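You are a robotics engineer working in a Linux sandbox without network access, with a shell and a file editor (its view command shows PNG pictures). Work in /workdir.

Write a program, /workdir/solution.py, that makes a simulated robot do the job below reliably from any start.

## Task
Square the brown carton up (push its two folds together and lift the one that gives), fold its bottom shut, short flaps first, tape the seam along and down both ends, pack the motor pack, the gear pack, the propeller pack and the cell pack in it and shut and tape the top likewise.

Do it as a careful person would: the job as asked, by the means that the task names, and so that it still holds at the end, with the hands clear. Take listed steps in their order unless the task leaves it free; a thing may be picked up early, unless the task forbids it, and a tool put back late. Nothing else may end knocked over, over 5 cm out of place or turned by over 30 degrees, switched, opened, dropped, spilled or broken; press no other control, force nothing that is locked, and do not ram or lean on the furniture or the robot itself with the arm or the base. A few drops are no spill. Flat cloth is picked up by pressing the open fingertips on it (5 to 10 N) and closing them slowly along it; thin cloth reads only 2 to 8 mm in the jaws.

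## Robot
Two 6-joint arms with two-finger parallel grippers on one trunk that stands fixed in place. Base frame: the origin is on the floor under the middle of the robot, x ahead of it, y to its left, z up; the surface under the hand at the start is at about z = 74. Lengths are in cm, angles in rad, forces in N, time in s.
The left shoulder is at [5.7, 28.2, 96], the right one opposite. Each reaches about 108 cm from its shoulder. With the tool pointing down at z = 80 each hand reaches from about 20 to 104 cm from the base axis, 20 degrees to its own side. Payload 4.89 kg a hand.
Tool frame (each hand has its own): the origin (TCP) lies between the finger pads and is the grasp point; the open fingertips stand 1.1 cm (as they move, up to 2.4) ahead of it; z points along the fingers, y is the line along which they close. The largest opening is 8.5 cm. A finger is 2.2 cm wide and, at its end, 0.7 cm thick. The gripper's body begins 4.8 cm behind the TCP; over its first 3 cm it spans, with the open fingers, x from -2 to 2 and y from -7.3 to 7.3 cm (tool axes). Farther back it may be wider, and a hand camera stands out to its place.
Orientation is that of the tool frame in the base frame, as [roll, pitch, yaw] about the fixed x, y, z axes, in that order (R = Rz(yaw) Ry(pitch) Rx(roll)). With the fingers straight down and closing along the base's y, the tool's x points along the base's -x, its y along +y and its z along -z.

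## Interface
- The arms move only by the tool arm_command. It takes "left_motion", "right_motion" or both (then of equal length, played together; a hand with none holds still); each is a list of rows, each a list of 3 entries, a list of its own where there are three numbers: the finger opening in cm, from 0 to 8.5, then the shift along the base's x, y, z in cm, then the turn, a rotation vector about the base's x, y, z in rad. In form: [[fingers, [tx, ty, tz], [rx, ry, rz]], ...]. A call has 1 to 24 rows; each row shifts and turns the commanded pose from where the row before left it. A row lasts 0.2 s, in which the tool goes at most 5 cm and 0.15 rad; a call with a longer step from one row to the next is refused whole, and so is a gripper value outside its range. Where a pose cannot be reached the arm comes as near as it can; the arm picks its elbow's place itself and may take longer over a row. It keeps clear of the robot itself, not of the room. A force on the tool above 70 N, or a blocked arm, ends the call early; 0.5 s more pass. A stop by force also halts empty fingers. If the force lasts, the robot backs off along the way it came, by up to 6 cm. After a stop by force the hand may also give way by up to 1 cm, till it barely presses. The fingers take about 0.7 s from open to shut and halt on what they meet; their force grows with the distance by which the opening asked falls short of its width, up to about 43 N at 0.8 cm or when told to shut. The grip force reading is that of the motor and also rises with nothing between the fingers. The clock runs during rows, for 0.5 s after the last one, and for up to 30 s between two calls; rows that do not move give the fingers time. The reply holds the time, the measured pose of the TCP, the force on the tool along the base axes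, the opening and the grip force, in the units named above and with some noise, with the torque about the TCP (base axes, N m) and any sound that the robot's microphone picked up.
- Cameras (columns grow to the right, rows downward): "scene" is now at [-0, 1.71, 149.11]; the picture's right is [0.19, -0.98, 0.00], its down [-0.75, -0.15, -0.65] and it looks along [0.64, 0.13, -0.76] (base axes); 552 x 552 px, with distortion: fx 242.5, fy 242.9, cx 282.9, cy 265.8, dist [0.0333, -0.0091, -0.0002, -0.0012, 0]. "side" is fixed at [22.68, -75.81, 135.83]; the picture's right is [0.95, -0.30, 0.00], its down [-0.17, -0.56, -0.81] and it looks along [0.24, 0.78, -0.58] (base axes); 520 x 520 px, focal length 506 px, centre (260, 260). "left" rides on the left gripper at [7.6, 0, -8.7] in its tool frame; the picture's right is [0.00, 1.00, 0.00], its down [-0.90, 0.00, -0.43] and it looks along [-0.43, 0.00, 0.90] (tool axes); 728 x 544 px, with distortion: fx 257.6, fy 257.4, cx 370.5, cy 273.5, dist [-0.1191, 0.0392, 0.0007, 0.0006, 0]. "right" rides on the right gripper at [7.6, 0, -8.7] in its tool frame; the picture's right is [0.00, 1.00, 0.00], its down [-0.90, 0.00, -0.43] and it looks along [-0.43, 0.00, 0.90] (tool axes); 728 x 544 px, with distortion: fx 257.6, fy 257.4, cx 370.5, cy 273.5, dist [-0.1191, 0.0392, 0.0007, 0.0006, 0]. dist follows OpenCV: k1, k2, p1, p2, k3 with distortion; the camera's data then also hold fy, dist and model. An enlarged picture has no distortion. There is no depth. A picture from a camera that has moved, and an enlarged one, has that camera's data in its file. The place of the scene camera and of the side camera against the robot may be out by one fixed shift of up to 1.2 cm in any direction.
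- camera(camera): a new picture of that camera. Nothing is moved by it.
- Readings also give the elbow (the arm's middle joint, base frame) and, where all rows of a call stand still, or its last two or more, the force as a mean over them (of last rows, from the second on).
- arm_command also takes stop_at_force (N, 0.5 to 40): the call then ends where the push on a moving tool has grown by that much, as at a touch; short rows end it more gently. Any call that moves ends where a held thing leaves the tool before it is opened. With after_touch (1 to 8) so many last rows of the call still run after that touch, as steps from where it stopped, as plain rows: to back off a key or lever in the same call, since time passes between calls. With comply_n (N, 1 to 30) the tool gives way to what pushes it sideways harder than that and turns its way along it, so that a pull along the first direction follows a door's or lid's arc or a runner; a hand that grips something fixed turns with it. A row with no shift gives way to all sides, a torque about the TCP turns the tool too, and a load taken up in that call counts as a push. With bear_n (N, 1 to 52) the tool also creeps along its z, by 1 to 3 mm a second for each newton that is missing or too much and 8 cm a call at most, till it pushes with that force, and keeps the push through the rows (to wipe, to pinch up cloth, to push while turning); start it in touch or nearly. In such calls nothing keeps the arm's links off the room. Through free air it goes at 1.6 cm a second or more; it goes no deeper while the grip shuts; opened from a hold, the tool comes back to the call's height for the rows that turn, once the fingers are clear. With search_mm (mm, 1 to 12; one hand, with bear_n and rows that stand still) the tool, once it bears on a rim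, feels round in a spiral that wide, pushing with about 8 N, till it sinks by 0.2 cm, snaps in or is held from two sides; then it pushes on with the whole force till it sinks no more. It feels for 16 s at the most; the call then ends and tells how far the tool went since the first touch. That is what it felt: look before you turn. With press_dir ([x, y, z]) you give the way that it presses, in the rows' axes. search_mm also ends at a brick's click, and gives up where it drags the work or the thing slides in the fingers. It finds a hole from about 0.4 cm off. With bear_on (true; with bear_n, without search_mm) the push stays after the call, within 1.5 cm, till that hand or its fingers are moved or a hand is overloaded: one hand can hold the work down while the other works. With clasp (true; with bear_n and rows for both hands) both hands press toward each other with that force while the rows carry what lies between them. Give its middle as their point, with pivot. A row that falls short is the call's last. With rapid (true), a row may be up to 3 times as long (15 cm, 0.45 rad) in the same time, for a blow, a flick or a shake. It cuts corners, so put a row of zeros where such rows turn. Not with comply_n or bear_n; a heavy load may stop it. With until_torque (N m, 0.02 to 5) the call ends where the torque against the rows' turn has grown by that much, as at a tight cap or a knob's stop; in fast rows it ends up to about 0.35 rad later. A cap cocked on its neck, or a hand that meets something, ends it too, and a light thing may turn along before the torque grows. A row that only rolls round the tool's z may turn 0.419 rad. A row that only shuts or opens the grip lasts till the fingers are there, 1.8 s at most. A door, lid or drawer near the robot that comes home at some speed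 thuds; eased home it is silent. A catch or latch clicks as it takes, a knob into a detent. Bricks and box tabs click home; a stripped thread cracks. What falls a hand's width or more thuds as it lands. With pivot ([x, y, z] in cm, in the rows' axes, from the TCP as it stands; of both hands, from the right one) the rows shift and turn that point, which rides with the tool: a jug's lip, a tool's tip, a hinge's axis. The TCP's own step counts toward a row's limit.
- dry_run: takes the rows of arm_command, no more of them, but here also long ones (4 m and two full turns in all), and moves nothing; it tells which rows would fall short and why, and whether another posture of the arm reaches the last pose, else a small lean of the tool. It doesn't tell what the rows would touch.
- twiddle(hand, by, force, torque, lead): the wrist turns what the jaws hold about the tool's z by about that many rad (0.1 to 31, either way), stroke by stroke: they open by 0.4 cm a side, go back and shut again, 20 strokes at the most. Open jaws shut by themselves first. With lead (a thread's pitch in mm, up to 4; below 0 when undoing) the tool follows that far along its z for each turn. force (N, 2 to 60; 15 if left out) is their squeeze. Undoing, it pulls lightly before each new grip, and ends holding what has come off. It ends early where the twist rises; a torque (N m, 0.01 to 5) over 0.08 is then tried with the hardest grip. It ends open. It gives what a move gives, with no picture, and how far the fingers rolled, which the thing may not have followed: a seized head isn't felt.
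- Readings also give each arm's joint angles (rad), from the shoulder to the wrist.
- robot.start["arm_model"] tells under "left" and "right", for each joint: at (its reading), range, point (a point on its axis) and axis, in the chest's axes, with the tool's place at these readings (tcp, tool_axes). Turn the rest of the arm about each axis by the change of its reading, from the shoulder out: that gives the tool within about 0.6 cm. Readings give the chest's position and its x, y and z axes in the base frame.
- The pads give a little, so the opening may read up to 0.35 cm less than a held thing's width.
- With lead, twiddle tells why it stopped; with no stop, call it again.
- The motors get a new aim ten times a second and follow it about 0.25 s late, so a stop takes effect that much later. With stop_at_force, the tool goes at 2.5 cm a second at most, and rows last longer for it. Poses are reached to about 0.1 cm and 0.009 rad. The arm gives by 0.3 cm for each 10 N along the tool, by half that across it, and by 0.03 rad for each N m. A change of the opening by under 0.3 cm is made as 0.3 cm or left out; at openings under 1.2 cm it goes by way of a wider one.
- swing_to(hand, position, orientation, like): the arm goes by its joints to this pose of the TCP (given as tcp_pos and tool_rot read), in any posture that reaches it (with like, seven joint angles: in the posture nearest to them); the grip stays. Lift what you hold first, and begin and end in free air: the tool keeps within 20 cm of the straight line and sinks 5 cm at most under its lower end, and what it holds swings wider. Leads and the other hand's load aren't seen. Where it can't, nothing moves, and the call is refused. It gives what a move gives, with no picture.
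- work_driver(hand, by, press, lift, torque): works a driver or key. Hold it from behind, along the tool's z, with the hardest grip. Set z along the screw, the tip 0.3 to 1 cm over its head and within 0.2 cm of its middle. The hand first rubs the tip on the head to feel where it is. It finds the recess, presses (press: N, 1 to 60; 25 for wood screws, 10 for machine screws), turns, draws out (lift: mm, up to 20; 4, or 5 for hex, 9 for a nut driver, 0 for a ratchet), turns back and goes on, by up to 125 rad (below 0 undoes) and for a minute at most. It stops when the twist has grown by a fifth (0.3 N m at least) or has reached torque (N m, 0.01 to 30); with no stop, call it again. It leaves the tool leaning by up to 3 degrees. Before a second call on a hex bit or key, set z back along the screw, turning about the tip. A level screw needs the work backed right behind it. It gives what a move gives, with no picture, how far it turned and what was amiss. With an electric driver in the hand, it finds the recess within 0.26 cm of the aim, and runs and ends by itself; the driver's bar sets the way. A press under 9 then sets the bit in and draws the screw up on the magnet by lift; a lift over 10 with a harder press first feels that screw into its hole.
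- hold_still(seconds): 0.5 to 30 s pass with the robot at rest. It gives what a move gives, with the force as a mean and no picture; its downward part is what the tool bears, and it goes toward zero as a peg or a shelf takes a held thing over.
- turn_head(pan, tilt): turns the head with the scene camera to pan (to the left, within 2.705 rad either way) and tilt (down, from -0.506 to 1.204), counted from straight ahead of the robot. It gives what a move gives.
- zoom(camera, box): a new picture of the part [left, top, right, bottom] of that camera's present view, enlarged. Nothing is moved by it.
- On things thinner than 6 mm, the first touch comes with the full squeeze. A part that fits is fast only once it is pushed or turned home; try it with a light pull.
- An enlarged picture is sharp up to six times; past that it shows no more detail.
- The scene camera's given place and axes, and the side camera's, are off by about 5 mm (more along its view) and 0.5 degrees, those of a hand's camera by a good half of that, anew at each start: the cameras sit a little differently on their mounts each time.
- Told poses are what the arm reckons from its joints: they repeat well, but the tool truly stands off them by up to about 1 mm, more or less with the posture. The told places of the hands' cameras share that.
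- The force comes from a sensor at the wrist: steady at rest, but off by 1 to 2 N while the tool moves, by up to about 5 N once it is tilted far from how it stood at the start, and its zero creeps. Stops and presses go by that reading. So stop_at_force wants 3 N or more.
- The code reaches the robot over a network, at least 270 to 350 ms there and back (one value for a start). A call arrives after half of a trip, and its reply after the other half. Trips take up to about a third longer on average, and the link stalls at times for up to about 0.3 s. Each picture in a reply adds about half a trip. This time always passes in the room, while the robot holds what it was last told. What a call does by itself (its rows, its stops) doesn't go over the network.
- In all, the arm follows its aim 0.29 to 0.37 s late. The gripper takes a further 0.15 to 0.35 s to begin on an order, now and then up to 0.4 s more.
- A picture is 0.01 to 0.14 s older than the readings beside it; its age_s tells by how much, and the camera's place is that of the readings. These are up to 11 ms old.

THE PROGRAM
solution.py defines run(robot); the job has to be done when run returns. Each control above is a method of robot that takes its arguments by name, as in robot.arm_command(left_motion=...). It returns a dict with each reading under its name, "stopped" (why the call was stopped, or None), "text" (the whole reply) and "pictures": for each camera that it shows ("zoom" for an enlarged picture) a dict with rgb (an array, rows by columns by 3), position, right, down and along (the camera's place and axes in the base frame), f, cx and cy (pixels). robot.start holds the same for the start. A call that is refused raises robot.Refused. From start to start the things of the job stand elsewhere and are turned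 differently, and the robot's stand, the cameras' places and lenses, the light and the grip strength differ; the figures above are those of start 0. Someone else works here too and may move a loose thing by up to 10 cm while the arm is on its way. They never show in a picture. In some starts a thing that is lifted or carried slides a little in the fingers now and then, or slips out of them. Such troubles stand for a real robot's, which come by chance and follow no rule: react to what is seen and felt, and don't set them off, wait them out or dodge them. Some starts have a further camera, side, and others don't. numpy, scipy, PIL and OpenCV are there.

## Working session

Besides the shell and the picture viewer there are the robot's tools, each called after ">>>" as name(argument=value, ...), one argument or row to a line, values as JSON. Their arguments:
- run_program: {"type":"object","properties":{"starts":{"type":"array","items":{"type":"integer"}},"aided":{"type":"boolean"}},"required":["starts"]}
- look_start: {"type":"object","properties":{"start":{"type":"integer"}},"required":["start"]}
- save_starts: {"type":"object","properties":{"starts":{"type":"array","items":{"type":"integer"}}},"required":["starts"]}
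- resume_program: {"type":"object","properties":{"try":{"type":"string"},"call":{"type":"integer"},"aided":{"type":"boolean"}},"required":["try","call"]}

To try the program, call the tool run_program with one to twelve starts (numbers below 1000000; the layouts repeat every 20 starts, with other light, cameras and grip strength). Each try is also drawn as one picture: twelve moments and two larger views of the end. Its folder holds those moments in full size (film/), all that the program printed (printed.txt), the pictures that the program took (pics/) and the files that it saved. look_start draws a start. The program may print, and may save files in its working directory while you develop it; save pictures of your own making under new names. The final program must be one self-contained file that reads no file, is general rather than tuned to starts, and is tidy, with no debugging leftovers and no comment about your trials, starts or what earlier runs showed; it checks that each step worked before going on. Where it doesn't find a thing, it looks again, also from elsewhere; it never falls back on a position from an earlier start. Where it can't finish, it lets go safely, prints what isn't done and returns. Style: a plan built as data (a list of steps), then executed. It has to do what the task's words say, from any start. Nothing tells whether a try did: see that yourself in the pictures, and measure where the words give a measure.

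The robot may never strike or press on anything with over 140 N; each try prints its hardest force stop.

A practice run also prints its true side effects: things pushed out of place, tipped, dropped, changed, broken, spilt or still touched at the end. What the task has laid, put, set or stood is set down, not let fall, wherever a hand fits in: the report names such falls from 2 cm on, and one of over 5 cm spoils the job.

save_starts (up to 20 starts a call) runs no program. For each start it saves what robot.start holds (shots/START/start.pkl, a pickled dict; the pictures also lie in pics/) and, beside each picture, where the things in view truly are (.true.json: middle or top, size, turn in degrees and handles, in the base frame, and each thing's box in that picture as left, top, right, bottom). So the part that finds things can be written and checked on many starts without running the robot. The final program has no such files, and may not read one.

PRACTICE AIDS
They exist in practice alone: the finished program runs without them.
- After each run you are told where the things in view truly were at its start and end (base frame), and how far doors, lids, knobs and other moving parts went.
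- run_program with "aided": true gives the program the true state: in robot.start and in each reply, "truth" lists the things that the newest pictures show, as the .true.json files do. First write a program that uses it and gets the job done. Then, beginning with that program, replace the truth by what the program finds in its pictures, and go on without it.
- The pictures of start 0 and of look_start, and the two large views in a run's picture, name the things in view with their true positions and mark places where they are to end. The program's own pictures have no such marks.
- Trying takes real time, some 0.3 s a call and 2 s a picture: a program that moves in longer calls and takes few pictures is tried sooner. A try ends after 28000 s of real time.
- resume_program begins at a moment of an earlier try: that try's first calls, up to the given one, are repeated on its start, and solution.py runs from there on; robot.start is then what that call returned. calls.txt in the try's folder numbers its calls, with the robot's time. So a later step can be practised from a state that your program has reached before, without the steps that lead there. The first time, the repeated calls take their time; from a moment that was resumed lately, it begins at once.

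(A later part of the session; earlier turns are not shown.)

View /workdir/pics/all0.png

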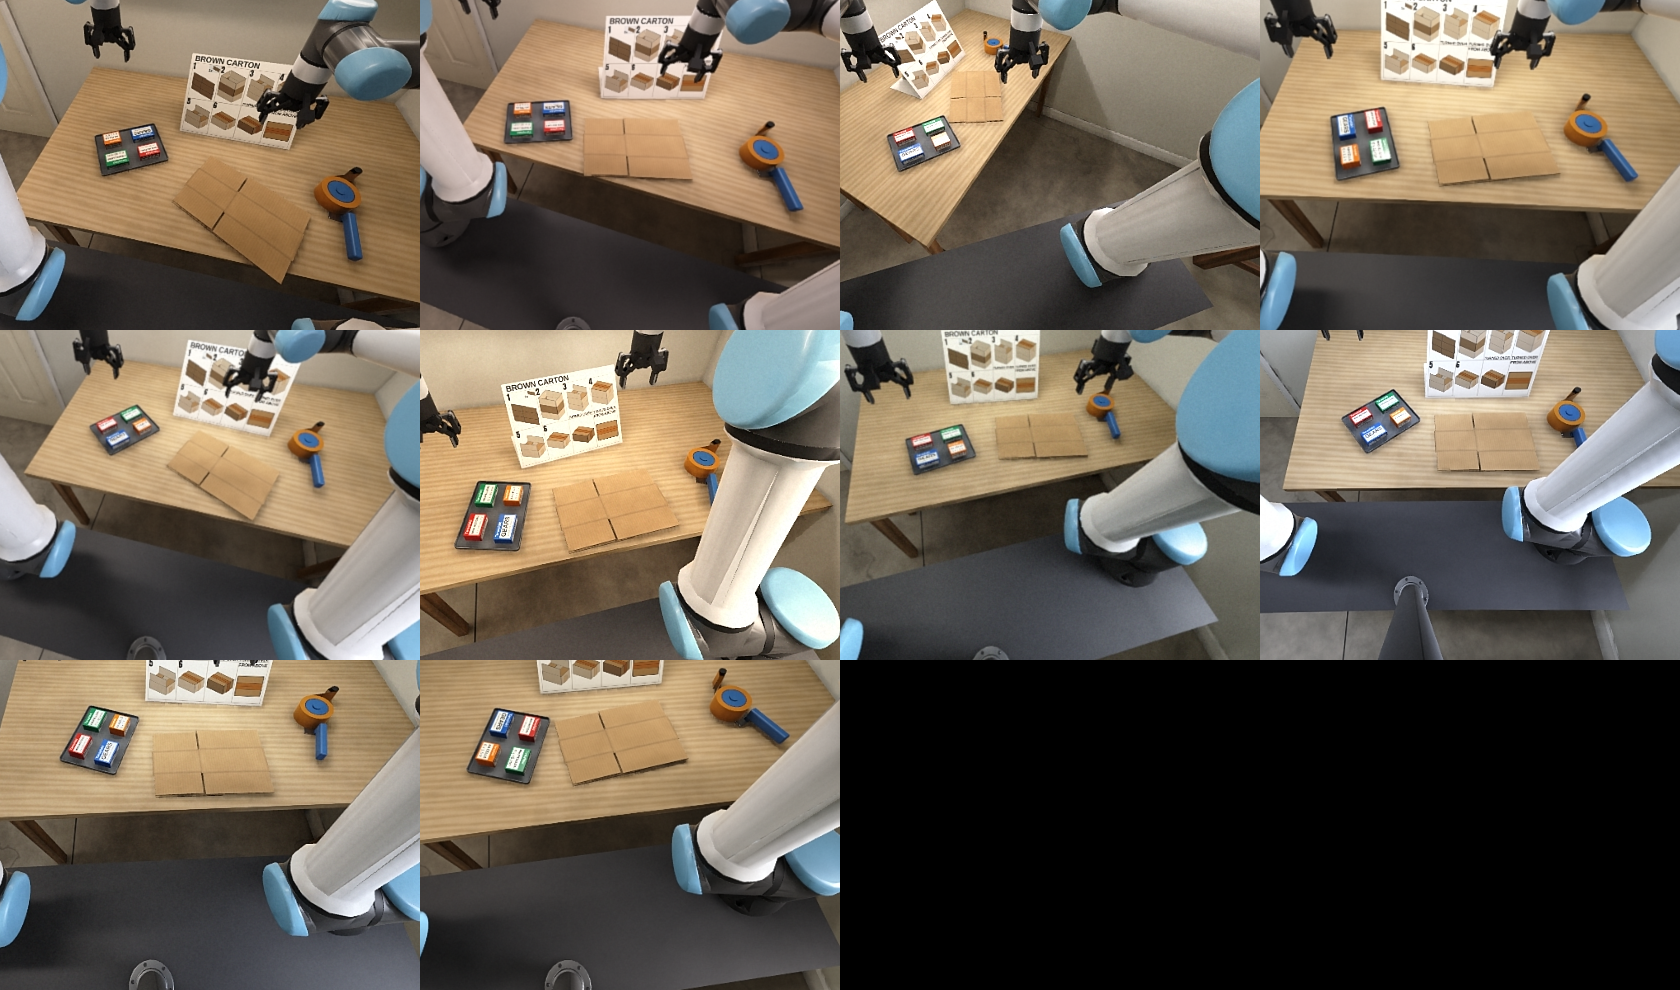

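View /workdir/pics/all1.png

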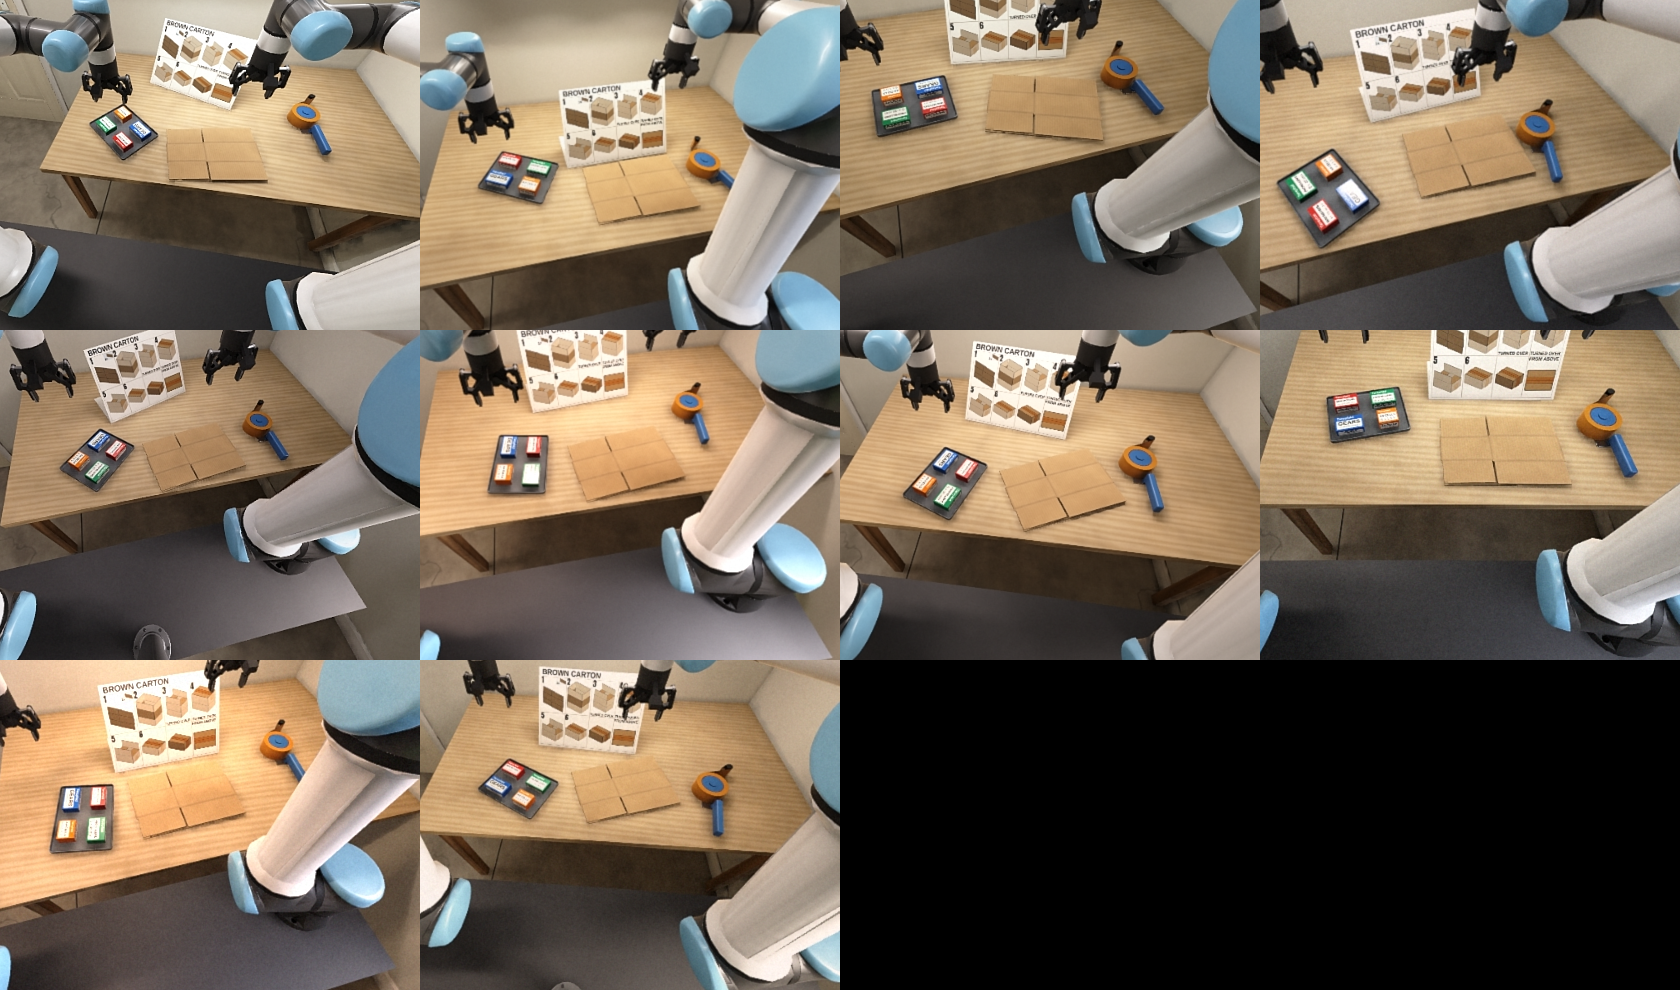

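```bash
cd /workdir; python3 -c "
import json,pickle,glob
for k in range(20):
    T={}
    for f in glob.glob(f'shots/{k}/pics/*.true.json'):
        for t in json.load(open(f))['things']: T[t['name']]=t
    s=pickle.load(open(f'shots/{k}/start.pkl','rb'))
    print(k, list(s['pictures']), s['left_tcp_pos'], s['right_tcp_pos'], s['chest position'])
    for n,t in T.items():
        if 'flap' in n or 'wall' in n: continue
        print('    ',n, t.get('centre',t.get('top')), t.get('size'), t.get('yaw'))
" | head -130
```

```text
0 ['scene', 'right', 'left', 'side'] [64.34, 27.23, 107.21] [51.22, -22.66, 101.98] [0.0, 0.01, 96.01]
     brown carton [42.0, -12.7, 74.2] [21.0, 9.1, 0.4] -119.0
     motor pack [53.4, 13.5, 75.9] [7.5, 4.8, 3.0] 118.0
     brown carton inside [38.5, -10.8, 81.8] [19.8, 13.8] -119.0
     gear pack [61.4, 17.7, 75.7] [8.5, 5.2, 2.6] 118.0
     propeller pack [47.8, 24.1, 75.6] [8.0, 5.5, 2.4] 118.0
     cell pack [55.8, 28.3, 76.0] [6.2, 5.2, 3.2] 118.0
     carton leaflet [76.3, -17.8, 87.3] [42.0, 19.3, 26.5] -92.0
     packing tray [54.6, 20.9, 74.7] [19.0, 25.0, 1.4] 28.0
1 ['scene', 'right', 'left', 'side'] [60.11, 50.7, 107.08] [58.32, -11.43, 100.2] [0.01, -0.02, 95.99]
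     brown carton [46.0, 1.7, 74.2] [21.0, 9.1, 0.4] -75.0
     motor pack [46.2, 23.9, 75.9] [7.5, 4.8, 3.0] 111.0
     brown carton inside [42.2, 0.7, 81.8] [19.8, 13.8] -75.0
     gear pack [54.6, 27.1, 75.7] [8.5, 5.2, 2.6] 111.0
     propeller pack [41.9, 35.1, 75.6] [8.0, 5.5, 2.4] 111.0
     cell pack [50.3, 38.3, 76.0] [6.2, 5.2, 3.2] 111.0
     carton leaflet [82.0, -6.5, 87.3] [42.0, 19.3, 26.5] -73.0
     packing tray [48.3, 31.1, 74.7] [19.0, 25.0, 1.4] 21.0
2 ['scene', 'right', 'left', 'side'] [64.48, 14.75, 104.59] [49.99, -25.25, 107.3] [-0.0, 0.0, 95.99]
     brown carton [75.4, -16.2, 74.2] [21.0, 9.1, 0.4] -12.0
     motor pack [63.2, 15.7, 75.9] [7.5, 4.8, 3.0] -77.0
     brown carton inside [74.5, -20.1, 81.8] [19.8, 13.8] -12.0
     gear pack [54.5, 13.6, 75.7] [8.5, 5.2, 2.6] -77.0
     propeller pack [66.0, 4.0, 75.6] [8.0, 5.5, 2.4] -77.0
     cell pack [57.2, 2.0, 76.0] [6.2, 5.2, 3.2] -77.0
     packing tray [60.2, 8.8, 74.7] [19.0, 25.0, 1.4] -167.0
3 ['scene', 'right', 'left', 'side'] [54.84, 27.83, 105.75] [60.76, -23.78, 98.97] [-0.02, 0.02, 96.0]
     brown carton [50.4, -13.5, 74.2] [21.0, 9.1, 0.4] -82.0
     motor pack [58.8, 16.2, 75.9] [7.5, 4.8, 3.0] -164.0
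     brown carton inside [46.5, -14.1, 81.8] [19.8, 13.8] -82.0
     gear pack [56.3, 24.9, 75.7] [8.5, 5.2, 2.6] -164.0
     propeller pack [47.3, 12.9, 75.6] [8.0, 5.5, 2.4] -164.0
     cell pack [44.8, 21.6, 76.0] [6.2, 5.2, 3.2] -164.0
4 ['scene', 'right', 'left', 'side'] [58.67, 31.28, 103.66] [64.13, -14.01, 98.96] [-0.01, 0.01, 96.01]
     brown carton [54.7, -7.9, 74.2] [21.0, 9.1, 0.4] -115.0
     motor pack [61.5, 35.1, 75.9] [7.5, 4.8, 3.0] -42.0
     brown carton inside [51.1, -6.2, 81.8] [19.8, 13.8] -115.0
     gear pack [55.4, 28.5, 75.7] [8.5, 5.2, 2.6] -42.0
     propeller pack [70.4, 27.1, 75.6] [8.0, 5.5, 2.4] -42.0
     cell pack [64.4, 20.4, 76.0] [6.2, 5.2, 3.2] -42.0
     carton leaflet [84.1, -12.7, 87.3] [42.0, 19.3, 26.5] -94.0
     packing tray [62.9, 27.8, 74.7] [19.0, 25.0, 1.4] -132.0
5 ['scene', 'right', 'left', 'side'] [58.76, 20.95, 100.18] [67.6, -37.52, 106.46] [0.02, -0.02, 96.01]
     brown carton [46.5, -19.2, 74.2] [21.0, 9.1, 0.4] -87.0
     motor pack [47.3, 16.5, 75.9] [7.5, 4.8, 3.0] -15.0
     brown carton inside [42.5, -19.3, 81.8] [19.8, 13.8] -87.0
     gear pack [45.0, 7.8, 75.7] [8.5, 5.2, 2.6] -15.0
     propeller pack [58.9, 13.4, 75.6] [8.0, 5.5, 2.4] -15.0
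     cell pack [56.7, 4.7, 76.0] [6.2, 5.2, 3.2] -15.0
     packing tray [52.0, 10.6, 74.7] [19.0, 25.0, 1.4] -105.0
     carton leaflet [82.3, -18.4, 87.3] [42.0, 19.3, 26.5] -82.0
     blue tape gun [52.9, -63.1, 76.9] [30.7, 12.5, 5.8] -25.0
6 ['scene', 'right', 'left', 'side'] [54.5, 13.16, 106.98] [48.99, -45.3, 103.84] [-0.0, -0.01, 96.0]
     brown carton [60.8, -29.4, 74.2] [21.0, 9.1, 0.4] -101.0
     motor pack [65.4, 11.3, 75.9] [7.5, 4.8, 3.0] -82.0
     brown carton inside [56.9, -28.7, 81.8] [19.8, 13.8] -101.0
     gear pack [56.5, 10.0, 75.7] [8.5, 5.2, 2.6] -82.0
     propeller pack [67.1, -0.6, 75.6] [8.0, 5.5, 2.4] -82.0
     cell pack [58.2, -1.9, 76.0] [6.2, 5.2, 3.2] -82.0
     packing tray [61.8, 4.7, 74.7] [19.0, 25.0, 1.4] -172.0
     blue tape gun [64.2, -68.9, 76.9] [30.7, 12.5, 5.8] -16.0
7 ['scene', 'right', 'left', 'side'] [58.73, 18.58, 103.21] [62.96, -38.77, 104.93] [0.01, -0.01, 96.01]
     brown carton [40.5, -20.0, 74.2] [21.0, 9.1, 0.4] -90.0
     motor pack [50.4, 18.6, 75.9] [7.5, 4.8, 3.0] -54.0
     brown carton inside [36.5, -20.0, 81.8] [19.8, 13.8] -90.0
     gear pack [43.0, 13.3, 75.7] [8.5, 5.2, 2.6] -54.0
     propeller pack [57.4, 8.9, 75.6] [8.0, 5.5, 2.4] -54.0
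     cell pack [50.0, 3.6, 76.0] [6.2, 5.2, 3.2] -54.0
     carton leaflet [70.5, -27.5, 87.3] [42.0, 19.3, 26.5] -90.0
     packing tray [50.2, 11.1, 74.7] [19.0, 25.0, 1.4] -144.0
     blue tape gun [45.6, -59.5, 76.9] [30.7, 12.5, 5.8] 0.0
8 ['scene', 'right', 'left', 'side'] [67.26, 25.76, 99.45] [60.79, -24.38, 101.31] [-0.0, -0.01, 95.99]
     brown carton [49.0, -13.7, 74.2] [21.0, 9.1, 0.4] -91.0
     motor pack [55.6, 19.9, 75.9] [7.5, 4.8, 3.0] -20.0
     brown carton inside [45.0, -13.6, 81.8] [19.8, 13.8] -91.0
     gear pack [52.6, 11.4, 75.7] [8.5, 5.2, 2.6] -20.0
     propeller pack [67.0, 15.8, 75.6] [8.0, 5.5, 2.4] -20.0
     cell pack [63.9, 7.4, 76.0] [6.2, 5.2, 3.2] -20.0
     packing tray [59.8, 13.6, 74.7] [19.0, 25.0, 1.4] -110.0
     carton leaflet [84.1, -23.7, 87.3] [42.0, 19.3, 26.5] -96.0
9 ['scene', 'right', 'left', 'side'] [57.6, 14.07, 108.11] [57.1, -37.09, 101.42] [-0.01, -0.02, 96.0]
     brown carton [51.3, -16.1, 74.2] [21.0, 9.1, 0.4] -83.0
     motor pack [59.0, 3.3, 75.9] [7.5, 4.8, 3.0] 160.0
     brown carton inside [47.4, -16.6, 81.8] [19.8, 13.8] -83.0
     gear pack [62.1, 11.7, 75.7] [8.5, 5.2, 2.6] 160.0
     propeller pack [47.7, 7.5, 75.6] [8.0, 5.5, 2.4] 160.0
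     cell pack [50.8, 15.9, 76.0] [6.2, 5.2, 3.2] 160.0
     packing tray [54.9, 9.6, 74.7] [19.0, 25.0, 1.4] 70.0
     blue tape gun [56.6, -63.5, 76.9] [30.7, 12.5, 5.8] 25.0
     carton leaflet [84.0, -22.5, 87.3] [42.0, 19.3, 26.5] -91.0
10 ['scene', 'right', 'left', 'side'] [52.0, 20.92, 99.41] [55.65, -21.91, 103.78] [-0.0, -0.01, 96.0]
     brown carton [52.4, -9.2, 74.2] [21.0, 9.1, 0.4] -82.0
     motor pack [52.7, 19.3, 75.9] [7.5, 4.8, 3.0] 49.0
     brown carton inside [48.5, -9.7, 81.8] [19.8, 13.8] -82.0
     gear pack [59.5, 13.4, 75.7] [8.5, 5.2, 2.6] 49.0
     propeller pack [60.6, 28.4, 75.6] [8.0, 5.5, 2.4] 49.0
     cell pack [67.4, 22.5, 76.0] [6.2, 5.2, 3.2] 49.0
     packing tray [60.0, 20.9, 74.7] [19.0, 25.0, 1.4] -41.0
11 ['scene', 'right', 'left', 'side'] [60.62, 11.66, 98.81] [65.4, -45.14, 107.53] [0.02, 0.01, 96.01]
     brown carton [52.7, -28.2, 74.2] [21.0, 9.1, 0.4] -90.0
     motor pack [71.9, 9.4, 75.9] [7.5, 4.8, 3.0] -117.0
     brown carton inside [48.8, -28.2, 81.8] [19.8, 13.8] -90.0
     gear pack [63.9, 13.4, 75.7] [8.5, 5.2, 2.6] -117.0
     propeller pack [66.5, -1.4, 75.6] [8.0, 5.5, 2.4] -117.0
     cell pack [58.5, 2.7, 76.0] [6.2, 5.2, 3.2] -117.0
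     packing tray [65.2, 6.0, 74.7] [19.0, 25.0, 1.4] 153.0
     carton leaflet [75.9, -32.9, 87.3] [42.0, 19.3, 26.5] -88.0
     blue tape gun [53.1, -64.8, 76.9] [30.7, 12.5, 5.8] 11.0
12 ['scene', 'right', 'left', 'side'] [59.03, 14.43, 98.66] [52.08, -35.71, 101.52] [-0.0, -0.0, 95.98]
     brown carton [55.5, -28.3, 74.2] [21.0, 9.1, 0.4] -111.0
     motor pack [59.5, -0.8, 75.9] [7.5, 4.8, 3.0] 92.0
     brown carton inside [51.8, -26.8, 81.8] [19.8, 13.8] -111.0
     gear pack [68.5, -0.4, 75.7] [8.5, 5.2, 2.6] 92.0
     propeller pack [59.1, 11.2, 75.6] [8.0, 5.5, 2.4] 92.0
     cell pack [68.1, 11.6, 76.0] [6.2, 5.2, 3.2] 92.0
     packing tray [63.8, 5.4, 74.7] [19.0, 25.0, 1.4] 2.0
13 ['scene', 'right', 'left', 'side'] [54.82, 11.7, 105.3] [50.37, -31.72, 102.32] [-0.01, -0.0, 95.99]
     brown carton [48.3, -24.2, 74.2] [21.0, 9.1, 0.4] -90.0
     motor pack [36.5, 12.5, 75.9] [7.5, 4.8, 3.0] 27.0
     brown carton inside [44.3, -24.2, 81.8] [19.8, 13.8] -90.0
     gear pack [40.6, 4.5, 75.7] [8.5, 5.2, 2.6] 27.0
     propeller pack [47.1, 18.0, 75.6] [8.0, 5.5, 2.4] 27.0
     cell pack [51.3, 10.0, 76.0] [6.2, 5.2, 3.2] 27.0
14 ['scene', 'right', 'left', 'side'] [53.88, 15.36, 106.1] [51.84, -35.25, 105.6] [-0.01, 0.01, 96.02]
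     brown carton [46.3, -21.3, 74.2] [21.0, 9.1, 0.4] -83.0
     motor pack [54.5, 1.5, 75.9] [7.5, 4.8, 3.0] 136.0
     brown carton inside [42.4, -21.7, 81.8] [19.8, 13.8] -83.0
     gear pack [60.7, 8.0, 75.7] [8.5, 5.2, 2.6] 136.0
     propeller pack [45.9, 9.9, 75.6] [8.0, 5.5, 2.4] 136.0
     cell pack [52.1, 16.3, 76.0] [6.2, 5.2, 3.2] 136.0
```

```bash
cd /workdir; python3 -c "
import json,pickle,glob
for k in range(20):
    T={}
    for f in glob.glob(f'shots/{k}/pics/*.true.json'):
        for t in json.load(open(f))['things']: T[t['name']]=t
    s=pickle.load(open(f'shots/{k}/start.pkl','rb'))
    def g(n):
        t=T.get(n)
        return (t['centre'][:2],t['yaw']) if t else None
    print(k, len(s['pictures']), g('brown carton'), g('packing tray'), g('blue tape gun'), g('carton leaflet'), s['head pan, tilt'], s['pictures']['scene']['f'])
    if k in (5,7): print([t for n,t in T.items() if 'tape' in n])
"
cat > solution.py <<'EOF'
import numpy as np
def run(robot):
    for t in robot.start['truth']: print(t)
    r=robot.zoom(camera='scene', box=[300,170,440,290])
    r=robot.zoom(camera='side', box=[340,120,520,410])
    r=robot.zoom(camera='scene', box=[420,280,520,400])
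    r=robot.zoom(camera='right', box=[40,0,300,290])
    print(r.keys())
    print(r['text'])
EOF
```

```text
0 4 ([42.0, -12.7], -119.0) ([54.6, 20.9], 28.0) None ([76.3, -17.8], -92.0) [0.195, 0.862] 242.5
1 4 ([46.0, 1.7], -75.0) ([48.3, 31.1], 21.0) None ([82.0, -6.5], -73.0) [0.295, 0.993] 235.9
2 4 ([75.4, -16.2], -12.0) ([60.2, 8.8], -167.0) None None [-0.26, 0.895] 226.6
3 4 ([50.4, -13.5], -82.0) None None None [0.047, 0.925] 287.3
4 4 ([54.7, -7.9], -115.0) ([62.9, 27.8], -132.0) None ([84.1, -12.7], -94.0) [0.234, 0.983] 226.1
5 4 ([46.5, -19.2], -87.0) ([52.0, 10.6], -105.0) ([52.9, -63.1], -25.0) ([82.3, -18.4], -82.0) [-0.213, 0.827] 268.9
[{'name': 'blue tape gun', 'centre': [52.9, -63.1, 76.9], 'size': [30.7, 12.5, 5.8], 'yaw': -25.0, 'tilt': 0, 'foot_top_z': [74.0, 79.8], 'handles': [[43.7, -60.8, 76.9]]}]
6 4 ([60.8, -29.4], -101.0) ([61.8, 4.7], -172.0) ([64.2, -68.9], -16.0) None [-0.23, 0.953] 229.2
7 4 ([40.5, -20.0], -90.0) ([50.2, 11.1], -144.0) ([45.6, -59.5], 0.0) ([70.5, -27.5], -90.0) [-0.009, 1.152] 222.9
[{'name': 'blue tape gun', 'centre': [45.6, -59.5, 76.9], 'size': [30.7, 12.5, 5.8], 'yaw': 0.0, 'tilt': 0, 'foot_top_z': [74.0, 79.8], 'handles': [[36.2, -61.2, 76.9]]}]
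8 4 ([49.0, -13.7], -91.0) ([59.8, 13.6], -110.0) None ([84.1, -23.7], -96.0) [-0.054, 1.072] 273.1
9 4 ([51.3, -16.1], -83.0) ([54.9, 9.6], 70.0) ([56.6, -63.5], 25.0) ([84.0, -22.5], -91.0) [-0.129, 1.101] 286.9
10 4 ([52.4, -9.2], -82.0) ([60.0, 20.9], -41.0) None None [0.134, 0.911] 224.3
11 4 ([52.7, -28.2], -90.0) ([65.2, 6.0], 153.0) ([53.1, -64.8], 11.0) ([75.9, -32.9], -88.0) [-0.171, 0.731] 253.5
12 4 ([55.5, -28.3], -111.0) ([63.8, 5.4], 2.0) None None [-0.262, 0.995] 291.0
13 4 ([48.3, -24.2], -90.0) None None None [-0.232, 0.881] 290.3
14 4 ([46.3, -21.3], -83.0) ([53.3, 8.9], 46.0) None None [-0.197, 0.995] 218.7
15 4 ([48.0, -20.9], -84.0) ([53.9, 8.2], 81.0) ([65.7, -60.6], -12.0) ([90.0, -18.2], -84.0) [-0.166, 0.977] 252.5
16 4 ([50.1, -10.4], -66.0) ([50.6, 21.4], 69.0) None ([88.5, -1.4], -100.0) [0.115, 0.894] 260.6
17 4 ([50.5, -20.0], -90.0) ([64.2, 13.7], -168.0) ([55.6, -59.4], 0.0) ([80.5, -27.5], -90.0) [0.0, 1.019] 293.1
18 4 ([45.6, -17.7], -88.0) ([45.6, 9.3], 80.0) ([55.0, -67.4], -6.0) ([71.9, -24.2], -89.0) [-0.232, 0.979] 252.1
19 4 ([53.2, -9.6], -72.0) ([52.7, 23.2], 153.0) None ([84.2, -2.6], -94.0) [0.068, 0.967] 235.1
```

>>> run_program(
  starts=[0],
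  aided=true,
)

```text
start 0: the program ran to its end; ended at 2 s after 4 calls; force stops 0; side effects: none; picture: runs/002_start0/film.png
truly, at the start (base frame, cm): brown carton middle [42.0, -12.7, 74.2], turned -119.0 degrees; motor pack middle [53.4, 13.5, 75.9], turned 118.0 degrees; brown carton inside top [38.5, -10.8, 81.8], turned -119.0 degrees; gear pack middle [61.4, 17.7, 75.7], turned 118.0 degrees; propeller pack middle [47.8, 24.1, 75.6], turned 118.0 degrees; cell pack middle [55.8, 28.3, 76.0], turned 118.0 degrees; brown carton front top flap middle [49.3, -16.7, 74.2], turned to 0.0 degrees (shut 90.0, open 0.0); brown carton left top flap middle [50.4, -13.9, 74.8], turned to 0.0 degrees (shut 90.0, open 0.0); brown carton back top flap middle [42.1, -29.9, 75.1], turned to 0.0 degrees (shut 90.0, open 0.0); brown carton left wall middle [43.4, -10.1, 74.8], turned to 2.0 degrees (shut 90.0, open 0.0); brown carton right top flap middle [40.3, -32.3, 74.4], turned to -0.0 degrees (shut 90.0, open 0.0); carton leaflet middle [76.3, -17.8, 87.3], turned -92.0 degrees; brown carton back wall middle [34.7, -25.8, 75.1], turned to 178.0 degrees (shut 90.0, open 0.0); brown carton right wall middle [33.3, -28.4, 74.4], turned to 2.0 degrees (shut 90.0, open 0.0); packing tray middle [54.6, 20.9, 74.7], turned 28.0 degrees; brown carton left bottom flap middle [36.5, -6.2, 74.8], turned to 0.0 degrees (shut 90.0, open 0.0)
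truly, at the end (base frame, cm): brown carton middle [42.0, -12.7, 74.2], turned -119.0 degrees; motor pack middle [53.4, 13.5, 75.9], turned 118.0 degrees; brown carton inside top [38.5, -10.8, 81.8], turned -119.0 degrees; gear pack middle [61.4, 17.7, 75.7], turned 118.0 degrees; propeller pack middle [47.8, 24.1, 75.6], turned 118.0 degrees; cell pack middle [55.8, 28.3, 76.0], turned 118.0 degrees; brown carton front top flap middle [49.3, -16.7, 74.2], turned to 0.0 degrees (shut 90.0, open 0.0); brown carton left top flap middle [50.4, -13.9, 74.8], turned to 0.0 degrees (shut 90.0, open 0.0); brown carton back top flap middle [42.1, -29.9, 75.1], turned to 0.0 degrees (shut 90.0, open 0.0); brown carton left wall middle [43.4, -10.1, 74.8], turned to 2.0 degrees (shut 90.0, open 0.0); brown carton right top flap middle [40.3, -32.3, 74.4], turned to -0.0 degrees (shut 90.0, open 0.0); carton leaflet middle [76.3, -17.8, 87.3], turned -92.0 degrees; brown carton back wall middle [34.7, -25.8, 75.1], turned to 178.0 degrees (shut 90.0, open 0.0); brown carton right wall middle [33.3, -28.4, 74.4], turned to 2.0 degrees (shut 90.0, open 0.0); packing tray middle [54.6, 20.9, 74.7], turned 28.0 degrees; brown carton left bottom flap middle [36.5, -6.2, 74.8], turned to 0.0 degrees (shut 90.0, open 0.0)
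truly, parts that move: brown carton front top flap turns from 90 (shut) to 0 (open) degrees: 0 at the start, 0 to 0 on the way, 0 at the end; brown carton left top flap turns from 90 (shut) to 0 (open) degrees: 0 at the start, 0 to 0 on the way, 0 at the end; brown carton back top flap turns from 90 (shut) to 0 (open) degrees: 0 at the start, 0 to 0 on the way, 0 at the end; brown carton left wall turns from 90 (shut) to 0 (open) degrees: 2 at the start, 2 to 2 on the way, 2 at the end; brown carton right top flap turns from 90 (shut) to 0 (open) degrees: -0 at the start, -0 to -0 on the way, -0 at the end; brown carton back wall turns from 90 (shut) to 0 (open) degrees: 178 at the start, 178 to 178 on the way, 178 at the end; brown carton right wall turns from 90 (shut) to 0 (open) degrees: 2 at the start, 2 to 2 on the way, 2 at the end; brown carton left bottom flap turns from 90 (shut) to 0 (open) degrees: 0 at the start, 0 to 0 on the way, 0 at the end
1.8], 'size': [19.8, 13.8], 'yaw': -119.0}
{'name': 'gear pack', 'centre': [61.4, 17.7, 75.7], 'size': [8.5, 5.2, 2.6], 'yaw': 118.0, 'tilt': 0, 'foot_top_z': [74.4, 77.0]}
{'name': 'propeller pack', 'centre': [47.8, 24.1, 75.6], 'size': [8.0, 5.5, 2.4], 'yaw': 118.0, 'tilt': 0, 'foot_top_z': [74.4, 76.8]}
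{'name': 'cell pack', 'centre': [55.8, 28.3, 76.0], 'size': [6.2, 5.2, 3.2], 'yaw': 118.0, 'tilt': 0, 'foot_top_z': [74.4, 77.6]}
{'name': 'brown carton front top flap', 'centre': [49.3, -16.7, 74.2], 'handles': [[51.9, -18.2, 74.2]], 'moves': 'turns', 'axis': [-0.48, -0.87, 0.0], 'pivot': [46.0, -14.9, 74.2], 'now': 0.0, 'shut_open': [90.0, 0.0]}
{'name': 'brown carton left top flap', 'centre': [50.4, -13.9, 74.8], 'handles': [[53.0, -15.4, 74.8]], 'moves': 'turns', 'axis': [0.48, 0.87, -0.03], 'pivot': [47.1, -12.1, 74.8], 'now': 0.0, 'shut_open': [90.0, 0.0]}
{'name': 'brown carton back top flap', 'centre': [42.1, -29.9, 75.1], 'handles': [[44.7, -31.3, 75.1]], 'moves': 'turns', 'axis': [0.48, 0.87, 0.0], 'pivot': [38.7, -28.0, 75.1], 'now': 0.0, 'shut_open': [90.0, 0.0]}
{'name': 'brown carton left wall', 'centre': [43.4, -10.1, 74.8], 'moves': 'turns', 'axis': [-0.87, 0.48, 0.0], 'pivot': [39.8, -16.6, 74.9], 'now': 2.0, 'shut_open': [90.0, 0.0]}
{'name': 'brown carton right top flap', 'centre': [40.3, -32.3, 74.4], 'handles': [[42.9, -33.7, 74.4]], 'moves': 'turns', 'axis': [-0.48, -0.87, 0.03], 'pivot': [36.9, -30.5, 74.4], 'now': -0.0, 'shut_open': [90.0, 0.0]}
{'name': 'carton leaflet', 'centre': [76.3, -17.8, 87.3], 'size': [42.0, 19.3, 26.5], 'yaw': -92.0, 'tilt': 0, 'foot_top_z': [74.0, 100.5]}
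{'name': 'brown carton back wall', 'centre': [34.7, -25.8, 75.1], 'moves': 'turns', 'axis': [-0.87, 0.48, 0.0], 'pivot': [29.6, -35.0, 74.9], 'now': 178.0, 'shut_open': [90.0, 0.0]}
{'name': 'brown carton right wall', 'centre': [33.3, -28.4, 74.4], 'moves': 'turns', 'axis': [-0.87, 0.48, 0.0], 'pivot': [36.9, -21.9, 74.3], 'now': 2.0, 'shut_open': [90.0, 0.0]}
{'name': 'packing tray', 'centre': [54.6, 20.9, 74.7], 'size': [19.0, 25.0, 1.4], 'yaw': 28.0, 'tilt': 0, 'foot_top_z': [74.0, 75.4]}
{'name': 'brown carton left bottom flap', 'centre': [36.5, -6.2, 74.8], 'handles': [[32.7, -6.8, 74.9]], 'moves': 'turns', 'axis': [-0.48, -0.87, 0.03], 'pivot': [39.8, -8.0, 74.8], 'now': 0.0, 'shut_open': [90.0, 0.0]}
dict_keys(['stopped', 'text', '1.70 times; it has an f, cx and cy of its own', 'truth', 'pictures'])
1.70 times; it has an f, cx and cy of its own
```

```bash
cd /workdir; ls -R runs/002_start0 | head -50; cat runs/002_start0/calls.txt; python3 -c "
from PIL import Image
import glob
for f in sorted(glob.glob('runs/002_start0/pics/*.png')): print(f, Image.open(f).size)"
```

```text
runs/002_start0:
calls.txt
film
film.png
pics
printed.txt
solution.py

runs/002_start0/film:
00_0s.png
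01_0s.png
02_0s.png
03_0s.png
04_0s.png
05_0s.png
06_2s.png
07_2s.png
08_2s.png
09_2s.png
10_2s.png
11_2s.png

runs/002_start0/pics:
000_left.json
000_left.png
000_right.json
000_right.png
000_scene.json
000_scene.png
000_side.json
000_side.png
001_zoom.json
001_zoom.png
002_zoom.json
002_zoom.png
003_zoom.json
003_zoom.png
004_zoom.json
004_zoom.png
1 0.2 s zoom
2 0.7 s zoom
3 1.2 s zoom
4 1.7 s zoom
runs/002_start0/pics/000_left.png (728, 544)
runs/002_start0/pics/000_right.png (728, 544)
runs/002_start0/pics/000_scene.png (552, 552)
runs/002_start0/pics/000_side.png (520, 520)
runs/002_start0/pics/001_zoom.png (552, 552)
runs/002_start0/pics/002_zoom.png (520, 520)
runs/002_start0/pics/003_zoom.png (552, 552)
runs/002_start0/pics/004_zoom.png (728, 543)
```

View /workdir/runs/002_start0/film.png

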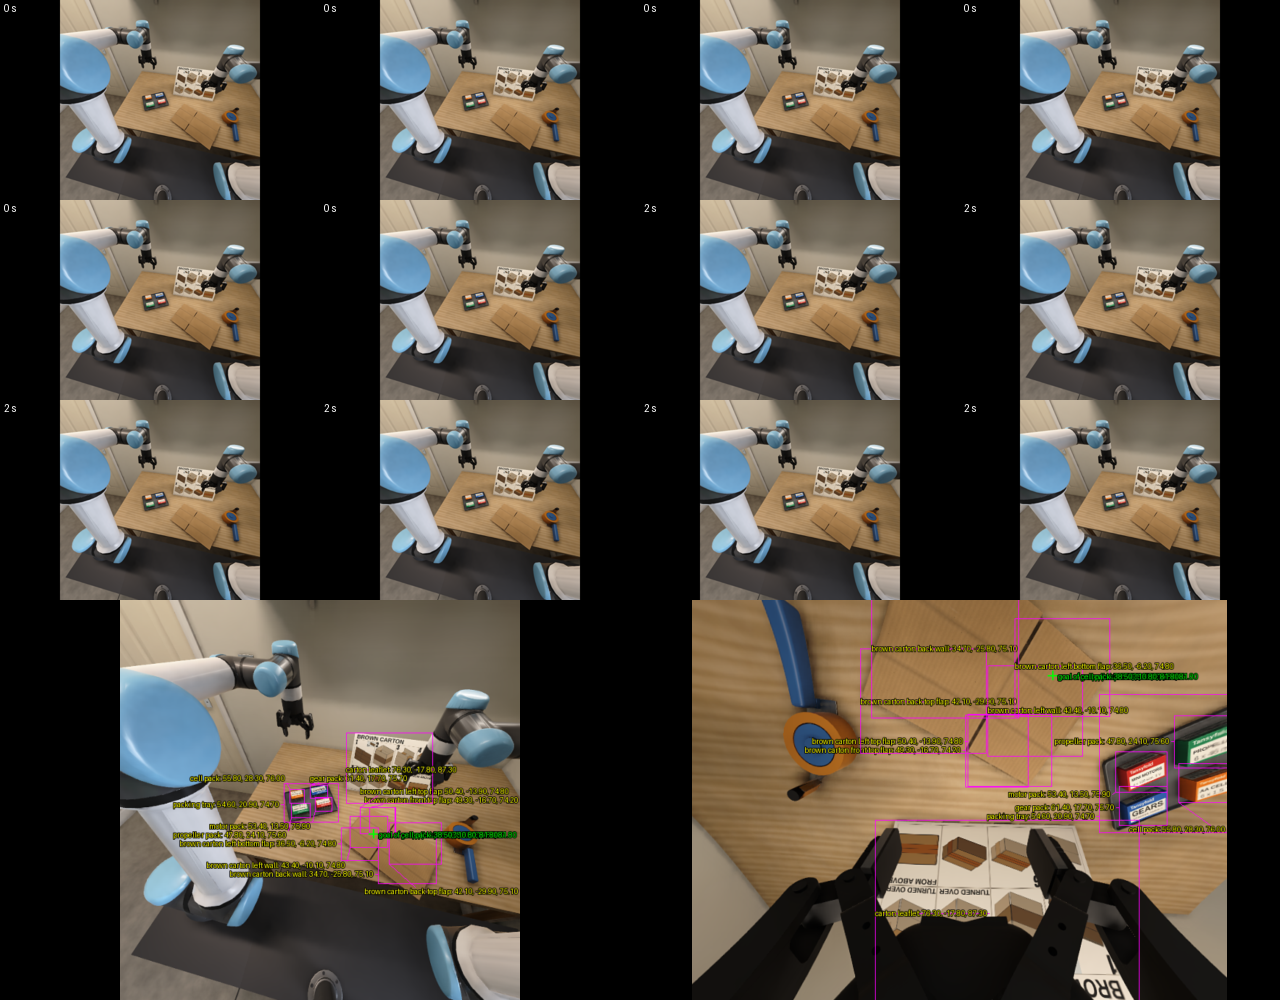

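```bash
mkdir -p /workdir/dev && cd /workdir/dev && cat > lib0.py <<'EOF'
import numpy as np, cv2
from scipy.spatial.transform import Rotation as Rot
from PIL import Image
def V(*a): return np.array(a,float)
def unit(v): v=np.asarray(v,float); return v/np.linalg.norm(v)
def frame(z,y):
    z=unit(z); y=np.asarray(y,float); y=unit(y-z*(y@z)); return np.column_stack([np.cross(y,z),y,z])
def frame_zx(z,x):
    z=unit(z); x=np.asarray(x,float); x=unit(x-z*(x@z)); return np.column_stack([x,np.cross(z,x),z])
class Bot:
    def __init__(s,robot):
        s.r=robot; s.last=robot.start; s.grip={h:min(8.5,robot.start[h+'_gripper_width']) for h in('left','right')}
    def pose(s,h):
        return np.array(s.last[h+'_tcp_pos']), Rot.from_euler('xyz',s.last[h+'_tool_rot']).as_matrix()
    def go(s,h,p,R=None,grip=None,step=4.,**kw):
        p0,R0=s.pose(h)
        if R is None: R=R0
        if grip is not None: s.grip[h]=grip
        d=np.asarray(p)-p0; rv=Rot.from_matrix(R@R0.T).as_rotvec()
        n=max(1,int(np.ceil(max(np.linalg.norm(d)/step,np.linalg.norm(rv)/0.14))))
        rows=[[s.grip[h],list(d/n),list(rv/n)]]*n
        for i in range(0,n,24):
            s.last=s.r.arm_command(**{h+'_motion':rows[i:i+24]},**kw)
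            if s.last['stopped']: print('stopped',s.last['stopped']); break
        q,Q=s.pose(h)
        print('go',h,np.round(q,2),'err',np.round(q-p,2),round(Rot.from_matrix(R@Q.T).magnitude(),3),s.last[h+'_wrist_force'],s.last[h+'_joint angles'])
        return s.last
CAM=V(7.6,0,-8.7); ALONG=V(-0.43,0,0.903)
def look_pose(target,dirn,dist,right):
    a=unit(dirn); r=np.asarray(right,float); r=unit(r-a*(r@a)); d=np.cross(a,r)
    M=np.column_stack([r,d,a]); Mt=np.column_stack([V(0,1,0),V(-0.903,0,-0.43),ALONG])
    R=M@Mt.T
    U,_,Vt=np.linalg.svd(R); R=U@Vt
    return np.asarray(target)-a*dist-R@CAM,R
EOF
cat > e1.py <<'EOF'
def run(robot):
    b=Bot(robot)
    g=V(55.6,-59.4,77)
    p,R=look_pose(g,V(0,0,-1),30,V(0,1,0))
    r=b.go('right',V(55,-55,108))
    print(r['text']); print(r.keys()); print(r['pictures'].keys())
    robot.turn_head(pan=-0.33,tilt=0.65)
    robot.zoom(camera='scene',box=[196,186,366,356])
    r=b.go('right',p,R)
    robot.camera(camera='right')
    robot.zoom(camera='right',box=[200,100,540,420])
    for d in (V(0,-1,-0.8),V(1,0,-0.9),V(0,1,-0.8)):
        p,R=look_pose(g+V(5,0,0),d,26,np.cross(d,V(0,0,-1)))
        if p[2]<82: print('low',p)
        b.go('right',V(55,-55,108))
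        b.go('right',p,R)
        robot.zoom(camera='right',box=[220,170,520,380])
EOF
cat lib0.py e1.py > ../solution.py
```

```text
(no output)
```

>>> run_program(
  starts=[17],
)

```text
start 17: the program ran to its end; ended at 24 s after 15 calls; force stops 0; side effects: none; picture: runs/003_start17/film.png
truly, at the start (base frame, cm): brown carton middle [50.5, -20.0, 74.2], turned -90.0 degrees; motor pack middle [67.3, 20.5, 75.9], turned -78.0 degrees; brown carton inside top [46.5, -20.0, 81.8], turned -90.0 degrees; gear pack middle [58.5, 18.6, 75.7], turned -78.0 degrees; propeller pack middle [69.9, 8.8, 75.6], turned -78.0 degrees; cell pack middle [61.1, 6.9, 76.0], turned -78.0 degrees; packing tray middle [64.2, 13.7, 74.7], turned -168.0 degrees; brown carton back top flap middle [58.9, -35.0, 75.1], turned to 0.0 degrees (shut 90.0, open 0.0); carton leaflet middle [80.5, -27.5, 87.3], turned -90.0 degrees; brown carton back wall middle [50.5, -35.0, 75.1], turned to 178.0 degrees (shut 90.0, open 0.0); brown carton front top flap middle [58.9, -20.0, 74.2], turned to 0.0 degrees (shut 90.0, open 0.0); brown carton back bottom flap middle [42.1, -35.0, 75.1], turned to 0.0 degrees (shut 90.0, open 0.0); brown carton left top flap middle [58.5, -17.0, 74.8], turned to 0.0 degrees (shut 90.0, open 0.0); brown carton left wall middle [50.5, -17.0, 74.8], turned to 2.0 degrees (shut 90.0, open 0.0); blue tape gun middle [55.6, -59.4, 76.9], turned 0.0 degrees; brown carton front bottom flap middle [42.1, -20.0, 74.2], turned to 0.0 degrees (shut 90.0, open 0.0)
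truly, at the end (base frame, cm): brown carton middle [50.5, -20.0, 74.2], turned -90.0 degrees; motor pack middle [67.3, 20.5, 75.9], turned -78.0 degrees; brown carton inside top [46.5, -20.0, 81.8], turned -90.0 degrees; gear pack middle [58.5, 18.6, 75.7], turned -78.0 degrees; propeller pack middle [69.9, 8.8, 75.6], turned -78.0 degrees; cell pack middle [61.1, 6.9, 76.0], turned -78.0 degrees; blue tape gun middle [55.6, -59.4, 76.9], turned 0.0 degrees; packing tray middle [64.2, 13.7, 74.7], turned -168.0 degrees; brown carton right wall middle [50.5, -38.0, 74.4], turned to 2.0 degrees (shut 90.0, open 0.0); brown carton back top flap middle [58.9, -35.0, 75.1], turned to 0.0 degrees (shut 90.0, open 0.0); brown carton back wall middle [50.5, -35.0, 75.1], turned to 178.0 degrees (shut 90.0, open 0.0); brown carton right bottom flap middle [42.5, -38.0, 74.4], turned to -0.0 degrees (shut 90.0, open 0.0); brown carton back bottom flap middle [42.1, -35.0, 75.1], turned to 0.0 degrees (shut 90.0, open 0.0); brown carton left top flap middle [58.5, -17.0, 74.8], turned to 0.0 degrees (shut 90.0, open 0.0); brown carton left wall middle [50.5, -17.0, 74.8], turned to 2.0 degrees (shut 90.0, open 0.0)
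truly, parts that move: brown carton back top flap turns from 90 (shut) to 0 (open) degrees: 0 at the start, 0 to 0 on the way, 0 at the end; brown carton back wall turns from 90 (shut) to 0 (open) degrees: 178 at the start, 178 to 178 on the way, 178 at the end; brown carton front top flap turns from 90 (shut) to 0 (open) degrees: 0 at the start, 0 to 0 on the way, 0 at the end; brown carton back bottom flap turns from 90 (shut) to 0 (open) degrees: 0 at the start, 0 to 0 on the way, 0 at the end; brown carton left top flap turns from 90 (shut) to 0 (open) degrees: 0 at the start, 0 to 0 on the way, 0 at the end; brown carton left wall turns from 90 (shut) to 0 (open) degrees: 2 at the start, 2 to 2 on the way, 2 at the end; brown carton front bottom flap turns from 90 (shut) to 0 (open) degrees: 0 at the start, 0 to 0 on the way, 0 at the end; brown carton right top flap turns from 90 (shut) to 0 (open) degrees: -0 at the start, -0 to -0 on the way, -0 at the end
go right [ 54.96 -55.01 107.96] err [-0.04 -0.01 -0.04] 0.002 [0.3, 0.3, -0.3] [-0.529, 0.003, 0.0, 1.73, 1.733, 1.567, -0.529]
clock: 2.0
left_tcp_pos: [62.08, 15.32, 103.56]
left_tool_rot: [-3.142, 0.0, -3.141]
left_wrist_force: [-0.5, 0.5, -0.1]
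left_wrist_torque: [-0.07, -0.08, 0.0]
left_gripper_width: 8.51
left_gripper_force: 0.1
left_joint angles: [0.227, 0.298, 0.0, 1.501, 1.799, 1.571, 0.227]
left_elbow: [17.97, 38.49, 136.6]
right_tcp_pos: [54.96, -55.01, 107.96]
right_tool_rot: [3.14, 0.002, -3.142]
right_wrist_force: [0.3, 0.3, -0.3]
right_wrist_torque: [-0.06, 0.04, 0.0]
right_gripper_width: 8.51
right_gripper_force: 0.0
right_joint angles: [-0.529, 0.003, 0.0, 1.73, 1.733, 1.567, -0.529]
right_elbow: [6.5, -41.49, 138.49]
right joints allow a turn about the tool's z of: [3.491, -2.443]
chest position: [-0.01, -0.01, 96.01]
chest axes: [[1.0, -0.0001, 0.0], [0.0001, 1.0, 0.0], [0.0, 0.0, 1.0]]
head pan, tilt: [0.0, 1.019]
dict_keys(['stopped', 'text', 'clock', 'left_tcp_pos', 'left_tool_rot', 'left_wrist_force', 'left_wrist_torque', 'left_gripper_width', 'left_gripper_force', 'left_joint angles', 'left_elbow', 'right_tcp_pos', 'right_tool_rot', 'right_wrist_force', 'right_wrist_torque', 'right_gripper_width', 'right_gripper_force', 'right_joint angles', 'right_elbow', "right joints allow a turn about the tool's z of", 'chest position', 'chest axes', 'head pan, tilt', 'pictures'])
dict_keys([])
go right [ 58.77 -59.33  95.87] err [ 0.05  0.07 -0.01] 0.006 [-0.9, 1.7, 0.8] [-0.473, 0.438, 0.0, 1.468, 1.501, 1.772, -0.429]
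go right [ 55.04 -55.06 108.04] err [ 0.04 -0.06  0.04] 0.005 [-0.6, 1.4, -0.2] [-0.436, 0.264, 0.0, 1.388, 1.246, 1.758, -0.396]
go right [ 60.61 -49.72  88.67] err [ 0.01  0.01 -0.06] 0.007 [-0.3, 0.7, 0.8] [-0.195, 0.34, 0.0, 1.977, 2.416, 2.014, 1.347]
go right [ 54.99 -55.02 107.97] err [-0.01 -0.02 -0.03] 0.004 [-0.1, 1.1, 0.0] [-0.328, -0.014, 0.0, 1.852, 1.995, 1.993, 1.203]
go right [ 51.62 -59.34  89.26] err [-0.01  0.06 -0.01] 0.005 [0.1, -1.7, -0.1] [-0.787, 0.065, 0.0, 2.367, 2.717, 1.292, -0.749]
go right [ 55.1  -55.03 108.02] err [ 0.1  -0.03  0.02] 0.011 [0.5, -1.6, -0.2] [-0.637, -0.18, 0.0, 2.025, 2.169, 1.346, -0.6]
go right [ 60.59 -69.02  88.69] err [-0.01  0.05 -0.04] 0.008 [-0.4, -0.6, 0.5] [-0.806, 0.527, 0.0, 1.548, 1.731, 1.265, -2.431]
```

```bash
cd /workdir; ls runs/003_start17/pics | grep png; cat > dev/mont.py <<'EOF'
import sys
from PIL import Image, ImageDraw
def mont(files,out,cols=2,w=None):
    ims=[Image.open(f).convert('RGB') for f in files]
    if w: ims=[i.resize((w,int(i.height*w/i.width)),Image.LANCZOS) for i in ims]
    W=max(i.width for i in ims); H=max(i.height for i in ims)
    rows=(len(ims)+cols-1)//cols
    m=Image.new('RGB',(W*cols,H*rows))
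    for k,(i,f) in enumerate(zip(ims,files)):
        ImageDraw.Draw(i).text((3,3),f.split('/')[-1],fill=(255,255,0))
        m.paste(i,((k%cols)*W,(k//cols)*H))
    m.save(out)
if __name__=='__main__':
    mont(sys.argv[3:],'/workdir/pics/m.png',int(sys.argv[1]),int(sys.argv[2]) or None)
EOF
python3 dev/mont.py 2 0 $(ls runs/003_start17/pics/*zoom.png | tail -4)
```

```text
000_left.png
000_right.png
000_scene.png
000_side.png
003_zoom.png
006_right.png
007_zoom.png
011_zoom.png
015_zoom.png
019_zoom.png
```

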